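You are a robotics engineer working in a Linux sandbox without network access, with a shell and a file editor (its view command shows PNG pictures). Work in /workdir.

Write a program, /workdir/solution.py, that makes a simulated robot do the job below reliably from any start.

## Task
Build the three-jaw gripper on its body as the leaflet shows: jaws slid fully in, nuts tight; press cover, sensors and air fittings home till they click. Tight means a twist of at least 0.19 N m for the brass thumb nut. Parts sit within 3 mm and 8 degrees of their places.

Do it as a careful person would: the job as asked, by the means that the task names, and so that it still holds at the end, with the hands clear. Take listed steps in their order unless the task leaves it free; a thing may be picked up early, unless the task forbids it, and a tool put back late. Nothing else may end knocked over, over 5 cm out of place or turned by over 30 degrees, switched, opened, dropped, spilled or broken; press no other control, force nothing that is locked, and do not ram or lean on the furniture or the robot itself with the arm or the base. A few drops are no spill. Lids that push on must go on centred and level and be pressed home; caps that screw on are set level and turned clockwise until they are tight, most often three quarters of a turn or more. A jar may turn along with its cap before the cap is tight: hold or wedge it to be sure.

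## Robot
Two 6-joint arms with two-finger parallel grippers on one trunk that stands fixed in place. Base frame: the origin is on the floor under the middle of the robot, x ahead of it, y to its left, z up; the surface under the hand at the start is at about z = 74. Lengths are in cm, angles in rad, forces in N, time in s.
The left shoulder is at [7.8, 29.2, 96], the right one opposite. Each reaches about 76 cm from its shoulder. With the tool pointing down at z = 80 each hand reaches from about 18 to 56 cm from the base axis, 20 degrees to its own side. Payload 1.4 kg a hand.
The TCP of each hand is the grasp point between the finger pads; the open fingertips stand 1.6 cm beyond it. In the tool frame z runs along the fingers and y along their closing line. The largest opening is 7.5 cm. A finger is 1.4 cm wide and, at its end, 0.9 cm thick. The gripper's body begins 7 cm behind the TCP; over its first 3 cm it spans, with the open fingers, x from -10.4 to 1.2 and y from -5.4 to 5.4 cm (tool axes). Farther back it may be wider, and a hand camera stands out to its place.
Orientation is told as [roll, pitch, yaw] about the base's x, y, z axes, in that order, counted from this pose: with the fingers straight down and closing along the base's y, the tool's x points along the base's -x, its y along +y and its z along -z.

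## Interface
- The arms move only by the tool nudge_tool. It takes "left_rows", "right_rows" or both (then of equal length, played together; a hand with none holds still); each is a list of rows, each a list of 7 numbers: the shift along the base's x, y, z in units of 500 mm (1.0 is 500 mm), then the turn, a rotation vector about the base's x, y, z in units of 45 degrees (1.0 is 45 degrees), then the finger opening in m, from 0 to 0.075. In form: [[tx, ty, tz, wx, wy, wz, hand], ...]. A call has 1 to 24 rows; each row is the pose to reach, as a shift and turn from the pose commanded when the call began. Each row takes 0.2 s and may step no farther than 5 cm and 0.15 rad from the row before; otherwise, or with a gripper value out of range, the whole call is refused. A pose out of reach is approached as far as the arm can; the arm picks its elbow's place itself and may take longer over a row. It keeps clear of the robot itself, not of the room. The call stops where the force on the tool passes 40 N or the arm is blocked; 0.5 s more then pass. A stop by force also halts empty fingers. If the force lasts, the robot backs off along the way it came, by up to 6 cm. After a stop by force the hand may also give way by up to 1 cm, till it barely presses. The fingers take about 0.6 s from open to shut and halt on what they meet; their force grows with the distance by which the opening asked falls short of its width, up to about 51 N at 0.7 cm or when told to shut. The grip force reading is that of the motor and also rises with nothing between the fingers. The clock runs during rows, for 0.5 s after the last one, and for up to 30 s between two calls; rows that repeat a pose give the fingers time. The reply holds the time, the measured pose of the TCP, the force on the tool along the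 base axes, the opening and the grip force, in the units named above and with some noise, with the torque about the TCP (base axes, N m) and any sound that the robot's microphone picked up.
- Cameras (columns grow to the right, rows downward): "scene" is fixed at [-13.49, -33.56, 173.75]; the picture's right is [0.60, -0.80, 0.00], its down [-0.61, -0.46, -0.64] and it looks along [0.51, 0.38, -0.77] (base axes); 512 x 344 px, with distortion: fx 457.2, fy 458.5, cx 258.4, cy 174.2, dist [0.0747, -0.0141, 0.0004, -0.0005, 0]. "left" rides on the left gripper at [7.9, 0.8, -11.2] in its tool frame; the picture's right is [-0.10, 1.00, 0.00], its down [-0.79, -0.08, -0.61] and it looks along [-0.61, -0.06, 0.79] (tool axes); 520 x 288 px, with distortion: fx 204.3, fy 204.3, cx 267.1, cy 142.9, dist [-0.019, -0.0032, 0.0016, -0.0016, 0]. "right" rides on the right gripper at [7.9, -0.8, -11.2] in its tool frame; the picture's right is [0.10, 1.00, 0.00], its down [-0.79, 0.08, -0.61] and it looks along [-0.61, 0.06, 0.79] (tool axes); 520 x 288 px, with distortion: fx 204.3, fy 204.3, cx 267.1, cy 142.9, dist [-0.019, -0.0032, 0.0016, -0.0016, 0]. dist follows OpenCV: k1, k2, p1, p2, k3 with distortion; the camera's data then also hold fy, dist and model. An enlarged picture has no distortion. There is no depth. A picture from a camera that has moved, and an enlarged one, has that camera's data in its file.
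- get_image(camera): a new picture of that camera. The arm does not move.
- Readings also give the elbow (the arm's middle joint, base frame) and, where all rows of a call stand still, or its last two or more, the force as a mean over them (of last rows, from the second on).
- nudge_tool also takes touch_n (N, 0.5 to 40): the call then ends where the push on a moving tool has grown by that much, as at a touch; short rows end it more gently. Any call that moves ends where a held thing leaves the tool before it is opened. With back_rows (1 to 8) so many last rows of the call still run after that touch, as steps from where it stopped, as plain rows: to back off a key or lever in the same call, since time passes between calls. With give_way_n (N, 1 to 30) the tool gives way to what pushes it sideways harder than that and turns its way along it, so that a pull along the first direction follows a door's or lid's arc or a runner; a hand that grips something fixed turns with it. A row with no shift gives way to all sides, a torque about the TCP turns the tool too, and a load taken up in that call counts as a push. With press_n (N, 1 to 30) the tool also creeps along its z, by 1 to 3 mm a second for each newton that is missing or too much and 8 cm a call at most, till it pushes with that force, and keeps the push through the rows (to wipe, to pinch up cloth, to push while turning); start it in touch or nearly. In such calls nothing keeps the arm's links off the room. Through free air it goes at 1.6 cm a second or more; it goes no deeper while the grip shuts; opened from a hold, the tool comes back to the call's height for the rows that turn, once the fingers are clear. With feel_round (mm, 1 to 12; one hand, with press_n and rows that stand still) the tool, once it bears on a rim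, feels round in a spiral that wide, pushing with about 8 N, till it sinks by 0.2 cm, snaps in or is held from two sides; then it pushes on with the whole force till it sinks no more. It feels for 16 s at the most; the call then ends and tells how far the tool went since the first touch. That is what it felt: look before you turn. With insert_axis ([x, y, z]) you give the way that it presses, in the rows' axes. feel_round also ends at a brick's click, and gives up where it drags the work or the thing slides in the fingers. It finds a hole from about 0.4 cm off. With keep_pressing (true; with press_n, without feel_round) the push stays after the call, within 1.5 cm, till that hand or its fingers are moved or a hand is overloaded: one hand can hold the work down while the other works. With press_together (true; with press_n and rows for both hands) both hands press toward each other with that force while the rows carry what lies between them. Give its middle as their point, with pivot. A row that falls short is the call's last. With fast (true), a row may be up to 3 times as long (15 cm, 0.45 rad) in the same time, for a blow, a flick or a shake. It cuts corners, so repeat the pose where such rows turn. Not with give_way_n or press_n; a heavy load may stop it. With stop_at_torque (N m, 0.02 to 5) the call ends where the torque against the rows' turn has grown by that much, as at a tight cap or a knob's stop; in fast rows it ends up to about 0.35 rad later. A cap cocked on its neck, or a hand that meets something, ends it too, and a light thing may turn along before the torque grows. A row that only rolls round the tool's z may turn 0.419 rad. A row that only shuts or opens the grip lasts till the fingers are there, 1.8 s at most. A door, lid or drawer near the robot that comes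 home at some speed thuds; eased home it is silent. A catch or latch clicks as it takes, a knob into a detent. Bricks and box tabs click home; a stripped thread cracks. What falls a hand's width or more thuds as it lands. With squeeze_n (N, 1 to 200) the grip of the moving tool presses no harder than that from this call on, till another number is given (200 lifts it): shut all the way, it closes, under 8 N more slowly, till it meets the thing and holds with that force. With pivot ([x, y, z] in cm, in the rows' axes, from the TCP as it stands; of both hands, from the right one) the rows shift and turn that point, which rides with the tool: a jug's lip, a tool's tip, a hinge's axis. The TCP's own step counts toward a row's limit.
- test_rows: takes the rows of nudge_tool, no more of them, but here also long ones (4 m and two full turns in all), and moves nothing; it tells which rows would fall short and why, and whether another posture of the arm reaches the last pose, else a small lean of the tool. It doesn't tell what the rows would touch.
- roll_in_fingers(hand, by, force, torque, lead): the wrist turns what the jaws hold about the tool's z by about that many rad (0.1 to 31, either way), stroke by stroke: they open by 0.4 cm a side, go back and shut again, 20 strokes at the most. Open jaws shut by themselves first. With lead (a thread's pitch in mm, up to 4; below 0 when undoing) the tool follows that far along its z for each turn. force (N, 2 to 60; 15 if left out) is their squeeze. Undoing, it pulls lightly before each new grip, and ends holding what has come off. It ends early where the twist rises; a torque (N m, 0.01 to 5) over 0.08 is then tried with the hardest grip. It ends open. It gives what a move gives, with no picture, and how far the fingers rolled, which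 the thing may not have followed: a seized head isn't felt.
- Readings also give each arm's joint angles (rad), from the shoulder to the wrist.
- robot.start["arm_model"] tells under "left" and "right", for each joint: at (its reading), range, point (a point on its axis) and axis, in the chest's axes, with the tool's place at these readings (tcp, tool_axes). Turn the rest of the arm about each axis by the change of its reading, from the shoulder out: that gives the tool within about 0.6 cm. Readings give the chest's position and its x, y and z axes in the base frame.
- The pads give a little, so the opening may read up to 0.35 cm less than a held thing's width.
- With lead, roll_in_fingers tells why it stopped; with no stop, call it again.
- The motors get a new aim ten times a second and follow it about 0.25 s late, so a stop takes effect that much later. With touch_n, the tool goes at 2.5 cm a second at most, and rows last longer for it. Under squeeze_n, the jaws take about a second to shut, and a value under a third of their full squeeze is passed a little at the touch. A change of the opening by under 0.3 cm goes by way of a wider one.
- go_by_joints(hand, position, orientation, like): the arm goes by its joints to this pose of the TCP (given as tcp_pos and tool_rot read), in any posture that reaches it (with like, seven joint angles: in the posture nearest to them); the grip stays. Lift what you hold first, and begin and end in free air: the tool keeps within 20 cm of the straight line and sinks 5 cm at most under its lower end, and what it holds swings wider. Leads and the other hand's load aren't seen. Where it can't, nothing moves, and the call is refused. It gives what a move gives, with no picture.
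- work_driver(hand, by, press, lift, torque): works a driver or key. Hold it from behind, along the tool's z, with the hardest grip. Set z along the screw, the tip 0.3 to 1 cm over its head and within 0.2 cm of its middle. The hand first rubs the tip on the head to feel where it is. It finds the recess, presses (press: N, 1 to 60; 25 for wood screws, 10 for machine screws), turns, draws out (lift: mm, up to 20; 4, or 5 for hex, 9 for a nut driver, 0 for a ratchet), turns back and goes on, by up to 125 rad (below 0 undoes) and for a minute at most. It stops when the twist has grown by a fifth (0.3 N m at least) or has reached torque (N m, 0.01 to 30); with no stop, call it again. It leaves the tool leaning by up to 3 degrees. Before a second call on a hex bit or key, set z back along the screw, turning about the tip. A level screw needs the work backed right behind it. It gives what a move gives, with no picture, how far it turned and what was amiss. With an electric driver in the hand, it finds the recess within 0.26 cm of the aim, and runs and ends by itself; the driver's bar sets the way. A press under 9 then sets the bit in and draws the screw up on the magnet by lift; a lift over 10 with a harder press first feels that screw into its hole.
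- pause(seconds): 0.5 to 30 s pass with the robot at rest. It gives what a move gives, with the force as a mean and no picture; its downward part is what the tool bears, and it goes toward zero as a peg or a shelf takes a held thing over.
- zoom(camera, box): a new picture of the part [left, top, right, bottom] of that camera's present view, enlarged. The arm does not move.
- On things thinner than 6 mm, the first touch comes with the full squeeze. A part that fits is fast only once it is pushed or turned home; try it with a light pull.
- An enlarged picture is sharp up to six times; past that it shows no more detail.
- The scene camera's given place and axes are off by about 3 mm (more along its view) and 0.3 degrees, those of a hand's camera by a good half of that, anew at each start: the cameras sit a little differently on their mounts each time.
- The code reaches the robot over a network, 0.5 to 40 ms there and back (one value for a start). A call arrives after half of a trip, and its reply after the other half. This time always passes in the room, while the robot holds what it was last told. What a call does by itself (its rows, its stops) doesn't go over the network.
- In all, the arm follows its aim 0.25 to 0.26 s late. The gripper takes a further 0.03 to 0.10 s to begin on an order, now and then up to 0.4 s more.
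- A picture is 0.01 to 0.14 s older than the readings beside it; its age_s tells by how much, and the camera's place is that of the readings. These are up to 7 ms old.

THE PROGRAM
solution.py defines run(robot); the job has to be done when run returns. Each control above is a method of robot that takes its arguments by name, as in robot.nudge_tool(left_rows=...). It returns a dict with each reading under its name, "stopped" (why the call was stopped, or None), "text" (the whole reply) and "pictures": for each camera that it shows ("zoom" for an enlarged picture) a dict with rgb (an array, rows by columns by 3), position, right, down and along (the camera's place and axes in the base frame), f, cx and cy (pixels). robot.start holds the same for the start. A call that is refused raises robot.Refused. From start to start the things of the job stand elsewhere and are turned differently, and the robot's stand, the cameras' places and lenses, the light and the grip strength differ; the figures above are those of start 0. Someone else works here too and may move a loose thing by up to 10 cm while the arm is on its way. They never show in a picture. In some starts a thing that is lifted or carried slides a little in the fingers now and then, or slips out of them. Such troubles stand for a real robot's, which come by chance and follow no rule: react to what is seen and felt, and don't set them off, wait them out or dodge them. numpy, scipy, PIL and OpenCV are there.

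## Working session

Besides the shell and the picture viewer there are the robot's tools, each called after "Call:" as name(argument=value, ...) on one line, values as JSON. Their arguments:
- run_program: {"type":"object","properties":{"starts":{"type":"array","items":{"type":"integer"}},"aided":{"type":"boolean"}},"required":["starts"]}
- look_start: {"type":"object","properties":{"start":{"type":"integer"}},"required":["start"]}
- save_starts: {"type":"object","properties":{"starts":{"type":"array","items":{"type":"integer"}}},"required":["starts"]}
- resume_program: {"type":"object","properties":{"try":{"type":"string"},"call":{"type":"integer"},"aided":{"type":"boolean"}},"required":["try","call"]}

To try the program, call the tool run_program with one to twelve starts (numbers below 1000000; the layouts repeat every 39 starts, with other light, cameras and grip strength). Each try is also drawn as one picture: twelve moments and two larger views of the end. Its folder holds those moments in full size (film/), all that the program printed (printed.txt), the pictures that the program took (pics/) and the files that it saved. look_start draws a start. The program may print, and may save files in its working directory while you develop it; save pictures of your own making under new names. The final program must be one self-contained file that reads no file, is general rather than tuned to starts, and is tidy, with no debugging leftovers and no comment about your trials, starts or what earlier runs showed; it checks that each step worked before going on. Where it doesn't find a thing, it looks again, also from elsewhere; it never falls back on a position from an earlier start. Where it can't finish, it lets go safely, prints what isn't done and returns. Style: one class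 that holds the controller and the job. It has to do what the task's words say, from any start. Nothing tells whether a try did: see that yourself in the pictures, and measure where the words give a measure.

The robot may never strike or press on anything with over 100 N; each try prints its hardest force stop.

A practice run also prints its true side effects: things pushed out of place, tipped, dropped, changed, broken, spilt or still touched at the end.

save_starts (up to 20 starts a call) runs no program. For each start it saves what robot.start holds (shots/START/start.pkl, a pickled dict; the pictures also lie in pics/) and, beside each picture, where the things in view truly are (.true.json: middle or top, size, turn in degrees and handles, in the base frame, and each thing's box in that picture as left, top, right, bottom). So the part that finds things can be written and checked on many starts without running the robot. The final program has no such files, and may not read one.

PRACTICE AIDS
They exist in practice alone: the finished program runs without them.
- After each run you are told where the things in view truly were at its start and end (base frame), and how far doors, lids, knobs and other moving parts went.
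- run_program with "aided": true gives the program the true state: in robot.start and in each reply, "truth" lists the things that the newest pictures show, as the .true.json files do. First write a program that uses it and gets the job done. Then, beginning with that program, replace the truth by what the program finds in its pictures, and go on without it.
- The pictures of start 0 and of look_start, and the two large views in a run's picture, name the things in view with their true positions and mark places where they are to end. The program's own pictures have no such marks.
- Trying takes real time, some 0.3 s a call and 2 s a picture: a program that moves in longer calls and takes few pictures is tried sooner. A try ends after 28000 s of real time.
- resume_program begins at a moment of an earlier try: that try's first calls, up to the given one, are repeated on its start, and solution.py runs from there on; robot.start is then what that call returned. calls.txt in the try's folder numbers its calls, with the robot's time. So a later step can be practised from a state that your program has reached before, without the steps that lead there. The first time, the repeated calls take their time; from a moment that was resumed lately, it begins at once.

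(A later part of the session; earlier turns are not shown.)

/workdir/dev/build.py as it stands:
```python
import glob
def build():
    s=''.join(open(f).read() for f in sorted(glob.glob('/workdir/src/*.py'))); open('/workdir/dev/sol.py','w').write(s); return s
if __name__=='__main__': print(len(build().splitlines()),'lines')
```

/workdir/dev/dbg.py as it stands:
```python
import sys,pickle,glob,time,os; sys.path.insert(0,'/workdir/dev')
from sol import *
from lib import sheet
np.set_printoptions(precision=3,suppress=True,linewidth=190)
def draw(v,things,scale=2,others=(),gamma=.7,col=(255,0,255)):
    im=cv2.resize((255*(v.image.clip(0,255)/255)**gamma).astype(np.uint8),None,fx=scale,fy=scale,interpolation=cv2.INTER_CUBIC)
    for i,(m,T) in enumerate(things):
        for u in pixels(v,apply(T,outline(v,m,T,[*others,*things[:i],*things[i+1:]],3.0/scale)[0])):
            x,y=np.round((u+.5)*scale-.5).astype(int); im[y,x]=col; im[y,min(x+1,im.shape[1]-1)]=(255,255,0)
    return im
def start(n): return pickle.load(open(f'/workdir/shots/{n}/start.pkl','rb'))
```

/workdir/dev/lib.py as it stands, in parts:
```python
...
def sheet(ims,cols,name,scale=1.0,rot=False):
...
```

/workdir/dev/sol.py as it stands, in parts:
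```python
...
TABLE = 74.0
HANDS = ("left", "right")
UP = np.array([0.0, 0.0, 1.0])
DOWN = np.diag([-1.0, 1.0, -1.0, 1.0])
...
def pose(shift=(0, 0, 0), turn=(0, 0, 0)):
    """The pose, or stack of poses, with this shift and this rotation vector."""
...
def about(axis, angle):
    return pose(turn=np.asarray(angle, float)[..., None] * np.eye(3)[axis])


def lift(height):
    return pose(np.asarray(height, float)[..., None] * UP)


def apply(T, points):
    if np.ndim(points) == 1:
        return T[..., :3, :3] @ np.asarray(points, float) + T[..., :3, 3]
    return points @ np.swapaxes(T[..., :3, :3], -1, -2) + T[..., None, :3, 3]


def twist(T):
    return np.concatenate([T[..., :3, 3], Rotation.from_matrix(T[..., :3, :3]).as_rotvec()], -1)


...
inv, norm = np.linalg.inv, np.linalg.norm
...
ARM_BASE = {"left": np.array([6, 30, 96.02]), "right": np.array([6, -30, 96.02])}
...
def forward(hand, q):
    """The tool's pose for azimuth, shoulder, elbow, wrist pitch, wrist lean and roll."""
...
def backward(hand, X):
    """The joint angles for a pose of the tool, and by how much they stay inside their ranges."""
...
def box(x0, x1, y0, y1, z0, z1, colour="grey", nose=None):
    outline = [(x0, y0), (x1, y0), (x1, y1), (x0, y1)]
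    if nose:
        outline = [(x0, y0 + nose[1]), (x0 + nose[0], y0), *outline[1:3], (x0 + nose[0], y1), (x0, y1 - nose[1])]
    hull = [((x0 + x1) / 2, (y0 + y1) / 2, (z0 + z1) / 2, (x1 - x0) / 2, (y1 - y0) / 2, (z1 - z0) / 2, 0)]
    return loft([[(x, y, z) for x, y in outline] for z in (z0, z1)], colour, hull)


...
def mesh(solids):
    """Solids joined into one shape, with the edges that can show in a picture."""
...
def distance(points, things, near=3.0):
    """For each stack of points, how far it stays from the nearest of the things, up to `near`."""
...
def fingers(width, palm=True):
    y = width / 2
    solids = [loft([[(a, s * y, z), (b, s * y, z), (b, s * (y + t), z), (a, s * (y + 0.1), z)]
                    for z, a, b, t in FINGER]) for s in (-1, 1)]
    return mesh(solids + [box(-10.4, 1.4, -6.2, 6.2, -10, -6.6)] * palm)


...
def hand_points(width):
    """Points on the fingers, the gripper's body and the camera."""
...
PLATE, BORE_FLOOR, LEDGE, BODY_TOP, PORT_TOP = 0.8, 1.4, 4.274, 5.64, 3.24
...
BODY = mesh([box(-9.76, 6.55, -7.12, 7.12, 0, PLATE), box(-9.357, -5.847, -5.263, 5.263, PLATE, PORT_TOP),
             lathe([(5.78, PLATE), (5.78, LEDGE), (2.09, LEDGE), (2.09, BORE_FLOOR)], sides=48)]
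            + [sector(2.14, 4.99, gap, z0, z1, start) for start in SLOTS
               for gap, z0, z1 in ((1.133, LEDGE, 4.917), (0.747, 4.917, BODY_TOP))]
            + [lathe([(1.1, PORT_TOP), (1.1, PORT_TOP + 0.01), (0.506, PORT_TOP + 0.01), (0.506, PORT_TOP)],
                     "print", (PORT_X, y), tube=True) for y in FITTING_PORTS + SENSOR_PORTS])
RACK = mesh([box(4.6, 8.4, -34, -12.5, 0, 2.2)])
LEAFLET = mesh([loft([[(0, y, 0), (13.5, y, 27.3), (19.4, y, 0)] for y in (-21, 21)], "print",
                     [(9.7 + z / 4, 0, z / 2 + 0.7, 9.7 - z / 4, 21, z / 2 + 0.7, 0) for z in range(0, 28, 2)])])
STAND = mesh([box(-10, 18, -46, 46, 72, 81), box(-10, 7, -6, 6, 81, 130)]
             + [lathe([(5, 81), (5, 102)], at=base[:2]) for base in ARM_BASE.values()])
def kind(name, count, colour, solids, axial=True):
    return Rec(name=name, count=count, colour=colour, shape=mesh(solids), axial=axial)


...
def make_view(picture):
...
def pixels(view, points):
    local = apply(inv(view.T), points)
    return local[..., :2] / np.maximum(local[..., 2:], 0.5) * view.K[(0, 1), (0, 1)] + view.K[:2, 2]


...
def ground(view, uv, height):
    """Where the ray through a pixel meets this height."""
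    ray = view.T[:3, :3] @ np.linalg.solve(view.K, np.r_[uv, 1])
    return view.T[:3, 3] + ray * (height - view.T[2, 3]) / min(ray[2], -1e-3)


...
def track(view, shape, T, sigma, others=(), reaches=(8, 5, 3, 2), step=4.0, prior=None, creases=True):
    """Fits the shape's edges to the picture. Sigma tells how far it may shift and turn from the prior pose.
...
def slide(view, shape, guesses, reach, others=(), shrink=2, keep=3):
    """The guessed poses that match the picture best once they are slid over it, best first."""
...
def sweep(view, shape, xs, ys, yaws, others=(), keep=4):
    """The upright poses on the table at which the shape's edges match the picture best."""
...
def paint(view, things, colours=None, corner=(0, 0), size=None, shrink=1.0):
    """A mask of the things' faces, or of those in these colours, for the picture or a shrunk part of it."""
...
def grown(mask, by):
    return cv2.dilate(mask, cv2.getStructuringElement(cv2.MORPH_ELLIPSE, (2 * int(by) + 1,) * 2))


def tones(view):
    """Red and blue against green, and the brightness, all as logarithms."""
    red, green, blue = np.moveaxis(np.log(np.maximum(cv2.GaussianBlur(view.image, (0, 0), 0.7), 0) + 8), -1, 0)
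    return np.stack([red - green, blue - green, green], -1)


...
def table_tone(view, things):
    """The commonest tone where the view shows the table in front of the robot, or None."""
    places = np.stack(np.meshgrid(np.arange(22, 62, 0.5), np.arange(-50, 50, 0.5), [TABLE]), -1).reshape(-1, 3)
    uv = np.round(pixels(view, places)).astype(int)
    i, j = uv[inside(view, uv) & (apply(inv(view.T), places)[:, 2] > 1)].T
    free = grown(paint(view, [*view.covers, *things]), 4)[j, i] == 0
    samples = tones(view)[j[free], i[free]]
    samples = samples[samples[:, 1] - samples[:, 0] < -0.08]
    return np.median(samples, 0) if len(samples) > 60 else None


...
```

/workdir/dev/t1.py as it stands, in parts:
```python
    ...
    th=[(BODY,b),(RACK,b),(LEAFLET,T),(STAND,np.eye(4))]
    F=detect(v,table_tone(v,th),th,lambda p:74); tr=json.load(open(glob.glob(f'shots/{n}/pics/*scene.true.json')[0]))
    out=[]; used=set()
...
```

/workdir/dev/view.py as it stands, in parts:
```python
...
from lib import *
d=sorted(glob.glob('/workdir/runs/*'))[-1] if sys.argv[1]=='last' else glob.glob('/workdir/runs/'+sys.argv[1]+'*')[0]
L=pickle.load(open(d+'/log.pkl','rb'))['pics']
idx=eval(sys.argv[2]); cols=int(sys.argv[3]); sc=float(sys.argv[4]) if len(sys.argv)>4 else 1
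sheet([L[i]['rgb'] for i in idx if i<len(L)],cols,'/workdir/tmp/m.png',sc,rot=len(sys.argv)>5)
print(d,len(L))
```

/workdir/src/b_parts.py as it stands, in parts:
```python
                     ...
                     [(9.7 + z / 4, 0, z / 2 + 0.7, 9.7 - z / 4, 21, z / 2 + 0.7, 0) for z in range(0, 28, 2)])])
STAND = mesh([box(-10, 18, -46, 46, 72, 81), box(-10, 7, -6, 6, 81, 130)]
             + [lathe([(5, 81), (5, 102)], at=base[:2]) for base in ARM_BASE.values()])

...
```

```bash
cd /workdir; sed -i 's/box(-10, 18, -46, 46, 72, 81), box(-10, 7, -6, 6, 81, 130)/box(-10, 16.6, -44, 44, 72, 85.7), box(-10, 7, -6, 6, 85, 130)/; s/lathe(\[(5, 81), (5, 102)\]/lathe([(5, 85), (5, 102)]/' src/b_parts.py; python3 dev/build.py; head -c 400 shots/0/pics/*scene.true.json; echo; sed -i "s/tr=json.load(open(glob.glob(f'shots\/{n}\/pics\/\*scene.true.json')\[0\]))/tr=[x for x in json.load(open(glob.glob(f'shots\/{n}\/pics\/*scene.true.json')[0])).values() if isinstance(x,list)][0]/" dev/t1.py; python3 dev/t1.py "(0,2,5,12,13,20,7,30,35,36,38)"
```

```text
578 lines
{"time_s": 0.0, "things": [{"name": "red buffer ring", "centre": [58.5, 28.4, 74.6], "size": [3.9, 3.9, 1.2], "yaw": -101.0, "tilt": 0, "foot_top_z": [74.0, 75.2], "box": [230, 136, 243, 147]}, {"name": "steel piston", "centre": [35.3, 23.2, 75.7], "size": [4.0, 4.0, 3.4], "yaw": 26.0, "tilt": 0, "foot_top_z": [74.0, 77.4], "box": [190, 192, 205, 207]}, {"name": "dark steel jaw", "centre": [33.5, 
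0 leaf 0.67 [22.868  4.3   -0.164] t 0.4 2.1 min 0.25 ['MISS block', 'MISS sleeve', 'MISS jaw', 'MISS block', 'MISS cover'] [('fitting', 1, 0.36), ('fitting', 0, 0.49), ('fitting', 0, 0.56), ('piston', 0, 0.34)]
2 leaf 0.59 [22.475  6.184 -0.029] t 0.3 2.6 min 0.27 ['jaw yaw -16', 'MISS sleeve', 'MISS nut', 'MISS nut', 'MISS sensor'] [('sensor', 1, 0.36), ('sensor', 1, 0.28), ('fitting', 1, 0.31), ('fitting', 1, 0.38)]
5 leaf 0.91 [22.47   4.486 -0.047] t 0.3 2.9 min 0.35 ['MISS cover', 'MISS sensor'] [('fitting', 1, 0.54), ('fitting', 0, 0.46), ('piston', 0, 0.3)]
12 leaf 0.93 [20.53  -4.063  0.006] t 0.4 2.3 min 0.28 ['MISS jaw', 'MISS sensor'] [('fitting', 0, 0.4), ('fitting', 0, 0.49), ('jaw', 0, 0.27)]
13 leaf 0.71 [19.396 -3.539  0.054] t 0.4 1.7 min 0.34 ['MISS ring', 'MISS jaw', 'MISS block', 'MISS sleeve', 'MISS jaw', 'MISS block', 'MISS block', 'MISS nut', 'MISS sensor'] [('sensor', 1, 0.29), ('fitting', 1, 0.44), ('fitting', 0, 0.48)]
20 leaf 0.90 [21.738 10.077  0.06 ] t 0.5 3.3 min 0.50 ['MISS cover', 'MISS nut', 'MISS sensor'] [('fitting', 0, 0.5), ('fitting', 0, 0.47), ('piston', 0, 0.39)]
7 leaf 0.58 [22.859 -8.304 -0.248] t 0.8 5.4 min 0.28 ['MISS piston', 'MISS jaw', 'jaw yaw 114', 'MISS sleeve', 'jaw yaw 70', 'MISS sleeve', 'MISS cover', 'MISS nut', 'MISS nut', 'MISS nut', 'MISS sensor'] [('sensor', 1, 0.42), ('fitting', 1, 0.37), ('jaw', 0, 0.35)]
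30 leaf 0.71 [23.684  5.254  0.155] t 0.8 2.8 min 0.42 ['MISS block', 'MISS sleeve', 'MISS block', 'MISS sleeve', 'MISS sleeve', 'MISS cover', 'MISS nut', 'MISS sensor'] [('sensor', 1, 0.27), ('piston', 0, 0.35)]
35 leaf 0.73 [24.491  1.398  0.101] t 0.6 1.4 min 0.43 ['MISS piston', 'jaw yaw 179', 'MISS block', 'MISS jaw', 'MISS block', 'MISS jaw', 'MISS block', 'MISS cover', 'MISS sensor'] [('sensor', 0, 0.36), ('fitting', 1, 0.56), ('fitting', 1, 0.51)]
36 leaf 0.81 [ 22.508 -12.795   0.197] t 0.3 4.5 min 0.43 ['MISS jaw', 'MISS block', 'MISS cover', 'MISS sensor'] [('sensor', 1, 0.35), ('block', 0, 0.32), ('fitting', 1, 0.54), ('fitting', 1, 0.42), ('fitting', 1, 0.27), ('piston', 0, 0.37)]
38 leaf 0.69 [22.887  1.236 -0.016] t 0.5 3.3 min 0.32 ['MISS ring', 'MISS piston'] [('sensor', 1, 0.33), ('fitting', 0, 0.57), ('fitting', 0, 0.51)]
```

```bash
cd /workdir; python3 - <<'E'
s=open('/workdir/src/c_vision.py').read()
s=s.replace("""    ray = view.T[:3, :3] @ np.linalg.solve(view.K, np.r_[uv, 1])
    return view.T[:3, 3] + ray * (height - view.T[2, 3]) / min(ray[2], -1e-3)
""","""    ray = (uv - view.K[:2, 2]) / view.K[(0, 1), (0, 1)] @ view.T[:3, :2].T + view.T[:3, 2]
    return view.T[:3, 3] + ray * (height - view.T[2, 3]) / np.minimum(ray[..., 2:], -1e-3)
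""")
open('/workdir/src/c_vision.py','w').write(s)
s=open('/workdir/src/d_detect.py').read()
a=s.index("    places = np.stack(np.meshgrid(np.arange(22"); b=s.index("    samples = samples[samples")
s=s[:a]+"""    i, j = np.mgrid[2:view.size[0]:5, 2:view.size[1]:5].reshape(2, -1)
    x, y, _ = ground(view, np.c_[i, j], TABLE).T
    free = (x > 20) & (x < 70) & (np.abs(y) < 50) & (grown(paint(view, [*view.covers, *things]), 4)[j, i] == 0)
    samples = tones(view)[j[free], i[free]]
"""+s[b:].replace("> 60 else","> 500 else")
open('/workdir/src/d_detect.py','w').write(s)
E
cat > src/e_robot.py <<'E'
# -------------------------------------------------------------------------------------------------- the job

FRICTION = np.array([0.005, 0.014, 0.007, 0.006, 0.006, 0.006])  # how far each joint trails its aim
DITHER = np.array([-0.009, 0.024, -0.016, -0.013, 0.012, -0.012])  # a shake that just breaks the joints loose
FADE = 1.4 * (1 - np.arange(11) / 10) * (-1) ** np.arange(11)
TRAVEL_HEIGHT = 91.0


class Trouble(Exception):
    """A step did not work out."""


def leaning(yaw, pitch):
    """The tool turned about the vertical, with its fingers leaning away from the camera's side by pitch."""
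    return about(2, yaw) @ about(1, -np.asarray(pitch)) @ DOWN


def tool_at(point, turned, point_in_tool):
    return pose(point - apply(turned, point_in_tool)) @ turned


def between(A, B, shares):
    shares = np.asarray(shares)[:, None]
    turned = pose(turn=shares * twist(B @ inv(A))[3:]) @ A
    turned[:, :3, 3] = A[:3, 3] + shares * (B[:3, 3] - A[:3, 3])
    return turned


class Assembly:
    def __init__(self, robot):
        self.robot = robot
        self.arms = [Rec(hand=hand, offsets=np.zeros(6), opening=7.5, held=None, sights=[], parked=False)
                     for hand in HANDS]
        self.note(robot.start)
        for arm in self.arms:
            arm.command, arm.aim = arm.read, arm.q
            arm.mount = inv(arm.read) @ make_view(robot.start["pictures"][arm.hand]).T
        self.body = self.leaflet = None
        self.scene_shift = np.eye(4)
        self.table = {}
        self.loose, self.built = [], []

    # ---- moving

    def note(self, reply):
        self.reply = reply
        for arm in self.arms:
            turn = Rotation.from_euler("xyz", reply[arm.hand + "_tool_rot"]).as_rotvec()
            arm.read = pose(reply[arm.hand + "_tcp_pos"], turn) @ DOWN
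            arm.q = backward(arm.hand, arm.read)[0] + arm.offsets
            arm.tool = forward(arm.hand, arm.q)
            arm.width = reply[arm.hand + "_width"]
            arm.force = np.array(reply[arm.hand + "_ft_force"])
            arm.torque = np.array(reply[arm.hand + "_ft_torque"])

    def play(self, arm, joints, **options):
        """Sends joint aims as rows, with rows put in where a step is too long. Returns why it stopped, if it did."""
        poses = [arm.command]
        for X in forward(arm.hand, np.asarray(joints) - arm.offsets):
            step = twist(inv(poses[-1]) @ X)
            count = int(max(norm(step[:3]) / 4.9, norm(step[3:]) / 0.147)) + 1
            poses += list(between(poses[-1], X, np.arange(1, count + 1) / count))
        arm.parked = False
        for first in range(1, len(poses), 24):
            part = np.array(poses[first:first + 24])
            rows = np.c_[(part[:, :3, 3] - arm.command[:3, 3]) / 50,
                         twist(part @ inv(arm.command))[:, 3:] / (np.pi / 4), [arm.opening / 100] * len(part)]
            self.note(self.robot.nudge_tool(**{arm.hand + "_rows": rows.tolist()}, **options))
            arm.command = part[-1]
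            if self.reply["stopped"]:
                arm.command, arm.aim = arm.read, arm.q
                return self.reply["stopped"]
        return None

    def paced(self, arm, path, speed):
        """Joint aims along a path, a row apart at this speed, and each ahead by its joint's friction."""
        poses = forward(arm.hand, path)
        steps = twist(inv(poses[:-1]) @ poses[1:])
        rows = np.r_[0, np.cumsum(np.maximum(norm(steps[:, :3], axis=1) / (0.2 * speed),
                                             norm(steps[:, 3:], axis=1) / 0.125) + 1e-9)]
        marks = np.linspace(0, rows[-1], int(rows[-1]) + 2)
        joints = np.array([np.interp(marks, rows, column) for column in path.T]).T
        lead = np.zeros(6)
        for k, change in enumerate(np.diff(joints, axis=0), 1):
            lead = np.clip(lead + 6 * change, -FRICTION, FRICTION)
            joints[k] += lead
        return joints[1:]

    def straight(self, arm, *poses):
        """The joint path along straight lines from the present aim through the poses."""
        poses = [forward(arm.hand, arm.aim), *poses]
        return np.vstack([backward(arm.hand, between(A, B, np.linspace(0, 1, 12)))[0]
                          for A, B in zip(poses, poses[1:])])

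    def move(self, arm, *poses, speed=10.0, **options):
        path = self.straight(arm, *poses)
        arm.aim = path[-1]
        return self.play(arm, self.paced(arm, path, speed), **options)

    def settle(self, arm, X, speed=8.0):
        """Goes to a pose and shakes the friction out of the joints there."""
        path = self.straight(arm, X)
        arm.aim = path[-1]
        stopped = self.play(arm, np.vstack([self.paced(arm, path, speed)[:-1], arm.aim + FADE[:, None] * DITHER]))
        if not stopped:
            arm.command = between(arm.command, arm.read, [0.7])[0]
        return stopped

    def grip(self, arm, opening, rows=1, **options):
        arm.opening = float(np.clip(opening, 0, 7.5))
        aim = backward(arm.hand, arm.command)[0] + arm.offsets
        return self.play(arm, [aim] * rows, **options)

    def clearance(self, arm, poses, width, things, near=3.0):
        points = hand_points(round(float(width), 1))
        if arm and arm.held:
            points = np.vstack([points, apply(arm.held.T, arm.held.kind.shape.points[::7])])
        points = apply(poses, points)
        return np.minimum(distance(points, things, near), points[..., 2].min(1) - TABLE + 0.5)

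    def travel(self, arm, X):
        """Rises, crosses over at a safe height and comes down to the pose."""
        for other in self.arms:
            if other is not arm and not other.parked and X is not arm.home:
                self.park(other)
        here = forward(arm.hand, arm.aim)
        things, best = self.things(), None
        for height in (TRAVEL_HEIGHT - 4, TRAVEL_HEIGHT, TRAVEL_HEIGHT + 4):
            A, B = [lift(max(0.0, height - P[2, 3])) @ P for P in (here, X)]
            qa, qb = backward(arm.hand, A)[0], backward(arm.hand, B)[0]
            middle = backward(arm.hand, pose(ARM_BASE[arm.hand] * (1, 1, 0) + (0, 0, 98))
                              @ about(2, (qa[0] + qb[0]) / 2) @ pose((36, 0, 0)) @ leaning(0, 0.3))[0]
            for stops in ([qa, qb], [qa, middle, qb], [qa, np.r_[qa[0], middle[1:]], np.r_[qb[0], middle[1:]], qb]):
                over = np.vstack([np.linspace(a, b, 14) for a, b in zip(stops, stops[1:])])
                room = self.clearance(arm, forward(arm.hand, over), arm.opening, things).min()
                merit = min(room, 2.0) - 0.1 * len(stops) - 0.01 * height
                if best is None or merit > best[0]:
                    best = merit, room, A, B, over
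                if room > 2:
                    break
            if best[1] > 2:
                break
        _, room, A, B, over = best
        down = backward(arm.hand, between(B, X, np.linspace(0, 1, 12)))[0]
        rows = self.paced(arm, np.vstack([self.straight(arm, A), over, down]), 16 if arm.held else 21)
        arm.aim = down[-1]
        if self.play(arm, rows):
            raise Trouble(f"the {arm.hand} arm was stopped on its way: {self.reply['stopped']}")

    def park(self, arm):
        self.travel(arm, arm.home)
        arm.parked = True

    # ---- looking

    def things(self, but=None):
        """Everything that is known to stand on the table, and the robot's own stand."""
        fixed = [(BODY, self.body), (RACK, self.body), (LEAFLET, self.leaflet), (STAND, np.eye(4))]
        return ([(shape, T) for shape, T in fixed if T is not None]
                + [(part.kind.shape, part.T) for part in self.built + self.loose if part is not but])

    def look(self, arm=None, points=None, margin=1.0):
        """A picture of a hand's camera, or of the scene's, enlarged to these points and a margin round them."""
        name = arm.hand if arm else "scene"
        whole = make_view(self.robot.start["pictures"][name])
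        whole.T = arm.tool @ arm.mount if arm else self.scene_shift @ whole.T
        if points is None:
            picture = self.robot.get_image(camera=name)["pictures"][name]
        else:
            uv = pixels(whole, points)
            margin *= whole.K[0, 0] / max(apply(inv(whole.T), points)[:, 2].mean(), 5)
            half = np.clip(((np.ptp(uv, axis=0) + 2 * margin) / whole.size).max(), 1 / 6, 0.9) * whole.size / 2
            middle = np.clip((uv.min(0) + uv.max(0)) / 2, half, whole.size - half)
            corners = np.round(np.r_[middle - half, middle + half]).astype(int).tolist()
            picture = self.robot.zoom(camera=name, box=corners)["pictures"]["zoom"]
        view = make_view(picture)
        view.T, view.name = whole.T, name
        if arm:
            view.covers = [(fingers(round(max(arm.width, 0.01), 2)), arm.tool)]
        return view

    def viewpoints(self, arm, point, away, pitches=(0.0, 0.2, 0.4)):
        """Free poses from which the hand's camera sees the point over its fingertips, with their joint angles."""
        azimuth = np.arctan2(*(point - ARM_BASE[arm.hand])[1::-1])
        turned = leaning(azimuth + np.linspace(-0.9, 0.9, 7)[:, None], np.array(pitches)[None]).reshape(-1, 4, 4)
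        poses = tool_at(point, turned, arm.mount[:3, 3] + away * np.array([-0.34, 0, 0.94]))
        joints, room = backward(arm.hand, poses)
        good = (room > 0.15) & (self.clearance(None, poses, 7.5, self.things(), 4.0) > 3)
        return poses[good], joints[good]

    def find_body(self, view, near=None):
        """The body's pose as this view has it, or None. Without a near pose the table's middle is searched."""
        guesses = [near] if near is not None else sweep(
            view, BODY, np.arange(30, 62, 0.4), np.arange(-22, 22, 0.4), np.radians([-20, -10, 0, 10, 20]), keep=3)
        guesses = [pose((s - 1) * (T[:3, 3] - view.T[:3, 3])) @ T @ about(2, a)
                   for T in guesses for s in (0.95, 1, 1.05) for a in (-0.08, 0, 0.08)]
        sigma = (1, 1, 1, 0.05, 0.05, 0.08) if view.covers else (1, 1, 0.3, 0.005, 0.005, 0.08)
        fits = [track(view, BODY, T, sigma, self.things()[4:], (10, 7, 5, 3, 2, 2), 5)
                for T in slide(view, BODY, guesses, 80, shrink=3)]
        T, support = max(fits, key=lambda fit: fit[1], default=(None, 0))
        self.show(view, "body", [(BODY, T)], support)
        return T if support > 0.55 else None

    def calibrate_mount(self, arm):
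        """Corrects the camera's place on the hand by the outline of the fingers."""
        shape = fingers(round(arm.width, 2), False)
        view = self.look(arm, apply(arm.tool, shape.points[shape.points[:, 2] > -2]), 0.5)
        view.covers = [(mesh([box(-9, 3, -9, 9, -7, -4.2)]), arm.tool)]
        T, support = track(view, shape, arm.tool, (0.13, 0.13, 0.13, 0.003, 0.003, 0.003),
                           reaches=(12, 8, 5, 3, 2), step=3, creases=False)
        self.show(view, "fingers", [(shape, T)], support)
        if support > 0.6:
            arm.mount = inv(T) @ view.T

    def calibrate_joints(self):
        """Fits the joint offsets of both arms, and the body's place, to all sights of the body."""
        middle = lift(4.0)

        def misses(x):
            body = pose((x[0], x[1], TABLE), x[2] * UP) @ middle
            out = [x[3:] / 0.05, (x[:2] - self.body[:2, 3]) / 3]
            for arm, offsets in zip(self.arms, x[3:].reshape(2, 6)):
                if arm.sights:
                    joints, seen = map(np.array, zip(*arm.sights))
                    miss = twist(inv(body) @ forward(arm.hand, joints + offsets) @ seen @ middle)
                    out.append(np.ravel(miss / (0.1, 0.1, 0.1, 0.006, 0.006, 0.006)))
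            return np.concatenate(out)

        first = np.r_[self.body[:2, 3], twist(self.body)[5], self.arms[0].offsets, self.arms[1].offsets]
        fit = least_squares(misses, first, loss="soft_l1", f_scale=2.0, x_scale="jac")
        self.body = pose((*fit.x[:2], TABLE), fit.x[2] * UP)
        for arm, offsets in zip(self.arms, fit.x[3:].reshape(2, 6)):
            arm.aim, arm.offsets = arm.aim + offsets - arm.offsets, offsets
        self.note(self.reply)
        self.log("calibration", fit.x, np.sqrt(np.mean(fit.fun[14:] ** 2)))

    def calibrate(self, arm):
        """Looks at the body from five postures that differ as much as may be."""
        used = []
        for away in (33, 28, 24, 28, 24, 30, 26, 30):
            middle = apply(self.body, (-1.5, 0, 3))
            poses, joints = self.viewpoints(arm, middle, away, (-0.2, 0.0, 0.2, 0.45, 0.6))
            if not len(poses):
                continue
            unlike = norm(joints[:, None] - used, axis=2).min(1) if used else -np.abs(joints[:, 5]) - joints[:, 1]
            self.travel(arm, poses[unlike.argmax()])
            used.append(arm.aim)
            if len(used) == 1:
                self.calibrate_mount(arm)
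            if arm.sights:
                T = self.find_body(self.look(arm, apply(self.body, BODY.points[:16]), 0.3), self.body)
            else:
                T = self.find_body(self.look(arm))
            if T is not None:
                arm.sights.append((arm.q - arm.offsets, inv(arm.tool) @ T))
                self.calibrate_joints()
            if len(arm.sights) == 5:
                return
        if len(arm.sights) < 3:
            raise Trouble(f"the {arm.hand} camera does not find the gripper's body")

    def find_leaflet(self, view):
        x, y = self.body[:2, 3]
        guesses = sweep(view, LEAFLET, x + np.arange(12, 32, 0.6), y + np.arange(-20, 20, 0.6),
                        np.radians(np.arange(-21, 22, 3)))
        fits = [track(view, LEAFLET, T, (2, 2, 0.1, 0.005, 0.005, 0.1)) for T in guesses]
        T, support = max(fits, key=lambda fit: fit[1], default=(None, 0))
        self.show(view, "leaflet", [(LEAFLET, T)], support)
        return T, support

    def floor(self, place):
        """The height of what a loose part stands on at this place."""
        x, y, _ = apply(inv(self.body), place)
        return TABLE + PLATE * (-9.76 < x < 6.55 and abs(y) < 7.12)

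    def prepare(self):
        """Finds the body and the leaflet, and calibrates both arms and the scene's camera."""
        for arm, side in zip(self.arms, (1, -1)):
            arm.home = pose(ARM_BASE[arm.hand] + (0, 0, 2)) @ about(2, side * 0.9) @ pose((33, 0, 0)) @ leaning(0, 0.2)
            self.park(arm)
        self.body = pose((45, 0, TABLE))
        scene = self.look()
        in_scene = self.find_body(scene)
        if in_scene is not None:
            self.body = pose((*in_scene[:2, 3], TABLE), twist(in_scene)[5] * UP)
        self.leaflet, support = self.find_leaflet(scene)
        for arm in self.arms:
            self.calibrate(arm)
        self.park(self.arms[1])
        in_scene = self.find_body(self.look(None, apply(self.body, BODY.points[:16])), self.body)
        if in_scene is not None:
            self.scene_shift = pose(self.body[:3, 3] - in_scene[:3, 3])

    def show(self, *a):
        pass

    def log(self, *a):
        pass


E
cat > dev/harness.py <<'E'
import sys; sys.path.insert(0,'/workdir/dev')
from dbg import *
import sol,traceback
class Counting:
    def __init__(s,r): s._r=r; s.n=0; s.start=r.start; s.Refused=r.Refused
    def __getattr__(s,k):
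        f=getattr(s._r,k)
        def g(**kw):
            s.n+=1; r=f(**kw); s.last=(k,kw); return r
        return g
class Dbg(Assembly):
    def __init__(s,robot):
        os.makedirs('v',exist_ok=True); s.k=0; s.f=open('log.txt','w',buffering=1); s.moves=[]; s.t0=time.time(); super().__init__(Counting(robot))
    def log(s,*a): print(f"[{s.robot.n} {s.reply.get('t',0):.0f}s]",*[np.round(x,3) if isinstance(x,(np.ndarray,float)) else x for x in a],file=s.f)
    def show(s,view,tag,things,*a):
        things=[t for t in things if t[1] is not None]; s.k+=1; name=f'v/{s.k:03d}_{tag}'
        cv2.imwrite(name+'.jpg',draw(view,things,1.0 if 0 else 2)[...,::-1],[1,88]); s.log(name,*a)
        d=dict(view.__dict__); d['image']=cv2.imencode('.png',view.image.astype(np.uint8))[1]; d['covers']=[(-2*m.points[0,1],T) for m,T in view.covers]
        pickle.dump((d,[T for _,T in things],dict(body=s.body,leaflet=s.leaflet,built=[(p.kind.name,p.T) for p in s.built])),open(name+'.pkl','wb'))
    def play(s,arm,joints,**kw):
        q0=arm.q; r=super().play(arm,joints,**kw); s.moves.append((arm.hand,q0,np.array(joints),arm.q,arm.force,arm.torque,r))
        if r: s.log('STOP',r,s.reply['text'][:300])
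        if s.reply.get('sound') or 'click' in s.reply['text'] or 'thud' in s.reply['text']: s.log('SOUND',[l for l in s.reply['text'].splitlines() if 'click' in l or 'thud' in l or 'sound' in l])
        return r
    def finish(s):
        pickle.dump(s.moves,open('moves.pkl','wb')); print('real',round(time.time()-s.t0),'cpu',round(time.process_time()))
def loadview(f):
    d,Ts,w=pickle.load(open(f,'rb')); d['image']=cv2.imdecode(d['image'],1).astype(np.float32); d['covers']=[(fingers(round(x,2)),T) for x,T in d['covers']]; return Rec(**d),Ts,Rec(**w)
E
cat > dev/v.py <<'E'
import sys,glob,cv2,numpy as np; sys.path.insert(0,'/workdir/dev')
from lib import sheet
# v.py cols scale pattern...
fs=[f for p in sys.argv[3:] for f in sorted(glob.glob('/workdir/runs/'+p)) if f[-3:] in('jpg','png')]; ims=[]
for f in fs:
    im=cv2.imread(f)[...,::-1].copy(); im=cv2.resize(im,(1040,int(1040*im.shape[0]/im.shape[1]))); cv2.putText(im,f.split('/')[3][4:].replace('start','s')+' '+f.split('/')[-1][:-4],(8,36),0,1.2,(0,255,255),3); ims.append(im)
sheet(ims,int(sys.argv[1]),'/workdir/tmp/m.png',float(sys.argv[2])); print(len(ims))
E
python3 dev/build.py; cat > solution.py <<'E'
import sys; sys.path.insert(0,'/workdir/dev')
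from harness import *
def run(robot):
    s=Dbg(robot)
    try:
        s.prepare()
        s.show(s.look(),'scan',[])
        for x in(27,47,67):
            for y in(-40,-13,13,40):
                P=np.array([(x+a,y+b,74) for a in(-10,10) for b in(-13.5,13.5)]); s.show(s.look(None,P,0.5),'scan',[])
        for arm,sg in zip(s.arms,(1,-1)):
            for x,y in((32,40),(55,38),(55,10),(32,10)):
                poses,j=s.viewpoints(arm,np.array([x,y*sg,74.]),32)
                if len(poses): s.travel(arm,poses[np.argmin(np.abs(j[:,5])+np.abs(poses[:,2,0]))]); s.show(s.look(arm),'scan',[])
    except Exception: traceback.print_exc(file=sys.stdout)
    s.finish()
E
```

```text
877 lines
```

Call:
run_program(starts=[0,7,16,35])

```text
start 0: the program ran to its end; ended at 71 s after 58 calls; force stops 0; side effects: none; picture: runs/014_start0/film.png
truly, at the start (base frame, cm): red buffer ring middle [58.5, 28.4, 74.6], turned -101.0 degrees; steel piston middle [35.3, 23.2, 75.7], turned 26.0 degrees; dark steel jaw middle [33.5, 4.8, 76.9], turned 9.0 degrees; blue stepped block middle [41.1, 31.8, 75.1], turned -107.0 degrees; green grip sleeve middle [32.7, -6.3, 75.1], turned -115.0 degrees; dark steel jaw middle [33.7, 32.7, 76.9], turned -55.0 degrees; blue stepped block middle [49.9, 41.9, 75.1], turned -15.0 degrees; green grip sleeve middle [35.8, -27.7, 75.1], turned 23.0 degrees; dark steel jaw middle [29.9, 44.5, 76.9], turned -159.0 degrees; blue stepped block middle [59.4, 46.5, 75.1], turned -83.0 degrees; green grip sleeve middle [41.3, -15.2, 75.1], turned -4.0 degrees; black round cover middle [52.6, 17.4, 74.7], turned 134.0 degrees; brass thumb nut middle [42.0, -10.6, 74.7], turned -97.0 degrees; brass thumb nut middle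 [61.5, -11.6, 74.7], turned -50.0 degrees; brass thumb nut middle [59.9, 3.9, 74.7], turned 31.0 degrees; orange sensor middle [28.1, -4.7, 76.7], turned -118.0 degrees
truly, at the end (base frame, cm): red buffer ring middle [58.5, 28.4, 74.6], turned -101.0 degrees; steel piston middle [35.3, 23.2, 75.7], turned 26.0 degrees; dark steel jaw middle [33.5, 4.8, 76.9], turned 9.0 degrees; blue stepped block middle [41.1, 31.8, 75.1], turned -107.0 degrees; green grip sleeve middle [32.7, -6.3, 75.1], turned -115.0 degrees; dark steel jaw middle [33.7, 32.7, 76.9], turned -55.0 degrees; blue stepped block middle [49.9, 41.9, 75.1], turned -15.0 degrees; green grip sleeve middle [35.8, -27.7, 75.1], turned 23.0 degrees; dark steel jaw middle [29.9, 44.5, 76.9], turned -159.0 degrees; blue stepped block middle [59.4, 46.5, 75.1], turned -83.0 degrees; green grip sleeve middle [41.3, -15.2, 75.1], turned -4.0 degrees; black round cover middle [52.6, 17.4, 74.7], turned 134.0 degrees; brass thumb nut middle [42.0, -10.6, 74.7], turned -97.0 degrees; brass thumb nut middle [61.5, -11.6, 74.7], turned -50.0 degrees; brass thumb nut middle [59.9, 3.9, 74.7], turned 31.0 degrees; orange sensor middle [28.1, -4.7, 76.7], turned -118.0 degrees
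real 94 cpu 15

start 7: the program ran to its end; ended at 73 s after 58 calls; force stops 0; side effects: none; picture: runs/014_start7/film.png
truly, at the start (base frame, cm): red buffer ring middle [23.0, 51.6, 74.6], turned -132.0 degrees; steel piston middle [20.3, 39.1, 75.7], turned 28.0 degrees; dark steel jaw middle [37.1, 25.7, 76.9], turned 31.0 degrees; blue stepped block middle [26.4, 41.8, 75.1], turned -79.0 degrees; green grip sleeve middle [26.7, 13.4, 75.1], turned 143.0 degrees; dark steel jaw middle [19.9, 17.8, 76.9], turned -46.0 degrees; blue stepped block middle [32.7, 36.9, 75.1], turned -103.0 degrees; green grip sleeve middle [27.2, -10.8, 75.1], turned 24.0 degrees; dark steel jaw middle [53.7, 40.8, 76.9], turned 10.0 degrees; blue stepped block middle [38.9, 48.8, 75.1], turned 154.0 degrees; green grip sleeve middle [39.5, -25.4, 75.1], turned -50.0 degrees; black round cover middle [28.4, 22.4, 74.7], turned 144.0 degrees; brass thumb nut middle [51.4, -27.3, 74.7], turned 133.0 degrees; brass thumb nut middle [35.7, -16.3, 74.7], turned -117.0 degrees; brass thumb nut middle [49.5, 3.6, 74.7], turned -91.0 degrees; orange sensor middle [47.0, 4.4, 74.7], turned 22.0 degrees
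truly, at the end (base frame, cm): red buffer ring middle [23.0, 51.6, 74.6], turned -132.0 degrees; steel piston middle [20.3, 39.1, 75.7], turned 28.0 degrees; dark steel jaw middle [37.1, 25.7, 76.9], turned 31.0 degrees; blue stepped block middle [26.4, 41.8, 75.1], turned -79.0 degrees; green grip sleeve middle [26.7, 13.4, 75.1], turned 143.0 degrees; dark steel jaw middle [19.9, 17.8, 76.9], turned -46.0 degrees; blue stepped block middle [32.7, 36.9, 75.1], turned -103.0 degrees; green grip sleeve middle [27.2, -10.8, 75.1], turned 24.0 degrees; dark steel jaw middle [53.7, 40.8, 76.9], turned 10.0 degrees; blue stepped block middle [38.9, 48.8, 75.1], turned 154.0 degrees; green grip sleeve middle [39.5, -25.4, 75.1], turned -50.0 degrees; black round cover middle [28.4, 22.4, 74.7], turned 144.0 degrees; brass thumb nut middle [51.4, -27.3, 74.7], turned 133.0 degrees; brass thumb nut middle [35.7, -16.3, 74.7], turned -117.0 degrees; brass thumb nut middle [49.5, 3.6, 74.7], turned -91.0 degrees; orange sensor middle [47.0, 4.4, 74.7], turned 22.0 degrees
real 93 cpu 15

start 16: the program ran to its end; ended at 78 s after 58 calls; force stops 0; side effects: none; picture: runs/014_start16/film.png
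truly, at the start (base frame, cm): red buffer ring middle [24.0, -5.6, 74.6], turned -126.0 degrees; steel piston middle [21.4, -19.7, 75.7], turned -66.0 degrees; dark steel jaw middle [20.1, 34.3, 76.9], turned -167.0 degrees; blue stepped block middle [42.0, 13.9, 75.1], turned -169.0 degrees; green grip sleeve middle [55.3, -27.7, 75.1], turned 151.0 degrees; dark steel jaw middle [30.9, 17.0, 76.9], turned -25.0 degrees; blue stepped block middle [55.9, 15.3, 75.1], turned 101.0 degrees; green grip sleeve middle [36.2, -40.8, 75.1], turned -19.0 degrees; dark steel jaw middle [25.5, 30.8, 76.9], turned -103.0 degrees; blue stepped block middle [25.1, 0.8, 75.1], turned -153.0 degrees; green grip sleeve middle [57.5, -19.6, 75.1], turned -88.0 degrees; black round cover middle [32.5, 10.8, 74.7], turned -72.0 degrees; brass thumb nut middle [30.8, -20.9, 74.7], turned 25.0 degrees; brass thumb nut middle [37.7, -28.0, 74.7], turned 156.0 degrees; brass thumb nut middle [47.4, -14.6, 74.7], turned -74.0 degrees; orange sensor middle [53.2, 8.9, 76.7], turned -141.0 degrees
truly, at the end (base frame, cm): red buffer ring middle [24.0, -5.6, 74.6], turned -126.0 degrees; steel piston middle [21.4, -19.7, 75.7], turned -66.0 degrees; dark steel jaw middle [20.1, 34.3, 76.9], turned -167.0 degrees; blue stepped block middle [42.0, 13.9, 75.1], turned -169.0 degrees; green grip sleeve middle [55.3, -27.7, 75.1], turned 151.0 degrees; dark steel jaw middle [30.9, 17.0, 76.9], turned -25.0 degrees; blue stepped block middle [55.9, 15.3, 75.1], turned 101.0 degrees; dark steel jaw middle [25.5, 30.8, 76.9], turned -103.0 degrees; blue stepped block middle [25.1, 0.8, 75.1], turned -153.0 degrees; green grip sleeve middle [57.5, -19.6, 75.1], turned -88.0 degrees; black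 round cover middle [32.5, 10.8, 74.7], turned -72.0 degrees; brass thumb nut middle [30.8, -20.9, 74.7], turned 25.0 degrees; brass thumb nut middle [37.7, -28.0, 74.7], turned 156.0 degrees; brass thumb nut middle [47.4, -14.6, 74.7], turned -74.0 degrees; orange sensor middle [53.2, 8.9, 76.7], turned -141.0 degrees; orange sensor middle [32.6, -12.7, 76.7], turned 135.0 degrees
real 92 cpu 15

start 35: the program ran to its end; ended at 71 s after 58 calls; force stops 0; side effects: none; picture: runs/014_start35/film.png
truly, at the start (base frame, cm): red buffer ring middle [27.2, 8.9, 74.6], turned -40.0 degrees; steel piston middle [43.7, 16.4, 75.7], turned -79.0 degrees; dark steel jaw middle [22.9, 16.2, 76.9], turned 91.0 degrees; blue stepped block middle [43.2, 35.6, 75.1], turned -145.0 degrees; green grip sleeve middle [24.1, -4.7, 75.1], turned -176.0 degrees; dark steel jaw middle [28.5, 35.2, 76.9], turned 87.0 degrees; blue stepped block middle [27.9, 44.0, 75.1], turned -81.0 degrees; green grip sleeve middle [30.7, -14.1, 75.1], turned -70.0 degrees; dark steel jaw middle [37.7, 23.1, 76.9], turned 124.0 degrees; blue stepped block middle [40.8, 29.4, 75.1], turned -27.0 degrees; green grip sleeve middle [54.5, 10.1, 75.1], turned -134.0 degrees; black round cover middle [51.9, 19.8, 74.7], turned -6.0 degrees; brass thumb nut middle [36.1, -20.6, 74.7], turned 13.0 degrees; brass thumb nut middle [51.6, -12.8, 74.7], turned -121.0 degrees; brass thumb nut middle [62.2, -23.2, 74.7], turned 67.0 degrees; orange sensor middle [29.4, -5.1, 74.7], turned -9.0 degrees
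truly, at the end (base frame, cm): red buffer ring middle [27.2, 8.9, 74.6], turned -40.0 degrees; steel piston middle [43.7, 16.4, 75.7], turned -79.0 degrees; dark steel jaw middle [22.9, 16.2, 76.9], turned 91.0 degrees; blue stepped block middle [43.2, 35.6, 75.1], turned -145.0 degrees; green grip sleeve middle [24.1, -4.7, 75.1], turned -176.0 degrees; dark steel jaw middle [28.5, 35.2, 76.9], turned 87.0 degrees; blue stepped block middle [27.9, 44.0, 75.1], turned -81.0 degrees; green grip sleeve middle [30.7, -14.1, 75.1], turned -70.0 degrees; dark steel jaw middle [37.7, 23.1, 76.9], turned 124.0 degrees; blue stepped block middle [40.8, 29.4, 75.1], turned -27.0 degrees; green grip sleeve middle [54.5, 10.1, 75.1], turned -134.0 degrees; black round cover middle [51.9, 19.8, 74.7], turned -6.0 degrees; brass thumb nut middle [36.1, -20.6, 74.7], turned 13.0 degrees; brass thumb nut middle [51.6, -12.8, 74.7], turned -121.0 degrees; brass thumb nut middle [62.2, -23.2, 74.7], turned 67.0 degrees; orange sensor middle [29.4, -5.1, 74.7], turned -9.0 degrees
real 92 cpu 15
```

```bash
cd /workdir; for n in 0 7 16 35; do echo == $n; grep -v scan runs/014_start$n/log.txt | grep -v calibration | awk '{printf "%s %s; ",$3,$4}' | sed 's/v\///g'; echo; grep calibration runs/014_start$n/log.txt | tail -1; done; python3 dev/v.py 4 .38 '014_start0/v/00[1-8]*' '014_start16/v/00[1-4]*'
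```

```text
== 0
001_body 0.8; 002_leaflet 0.684; 003_fingers 0.941; 004_body 0.765; 005_body 0.829; 006_body 0.77; 007_body 0.716; 008_body 0.774; 009_fingers 0.563; 010_body 0.813; 011_body 0.815; 012_body 0.841; 013_body 0.8; 014_body 0.87; 015_body 0.87; 
[26 49s] calibration [49.418  5.337  0.01   0.006 -0.001  0.003 -0.01   0.017  0.02   0.004  0.008  0.003 -0.032 -0.005 -0.002] 0.962
== 7
001_body 0.404; 002_leaflet 0.573; 003_fingers 0.357; 004_body 0.805; 005_body 0.886; 006_body 0.886; 007_body 0.798; 008_body 0.837; 009_fingers 0.362; 010_body 0.752; 011_body 0.858; 012_body 0.819; 013_body 0.772; 014_body 0.846; 015_body 0.827; 
[26 50s] calibration [39.842  9.836 -0.001 -0.011 -0.006  0.007 -0.046  0.027 -0.035 -0.004  0.007 -0.001 -0.04   0.015  0.075] 1.338
== 16
001_body 0.932; 002_leaflet 0.894; 003_fingers 0.928; 004_body 0.819; 005_body 0.812; 006_body 0.762; 007_body 0.791; 008_body 0.744; 009_fingers 0.214; 010_body 0.796; 011_body 0.862; 012_body 0.856; 013_body 0.737; 014_body 0.784; 015_body 0.868; 
[26 54s] calibration [39.322 -6.051 -0.033 -0.038 -0.002  0.001 -0.051  0.045  0.026 -0.052 -0.005  0.013  0.02   0.008  0.011] 1.095
== 35
001_body 0.337; 002_leaflet 0.734; 003_fingers 0.342; 004_body 0.801; 005_body 0.875; 006_body 0.89; 007_body 0.828; 008_body 0.846; 009_fingers 0.933; 010_body 0.813; 011_body 0.844; 012_body 0.866; 013_body 0.82; 014_body 0.851; 015_body 0.113; 
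[26 48s] calibration [37.692  5.775  0.023  0.022 -0.002  0.015  0.06   0.008  0.006  0.035  0.007  0.001  0.018 -0.031  0.027] 0.991
12
```

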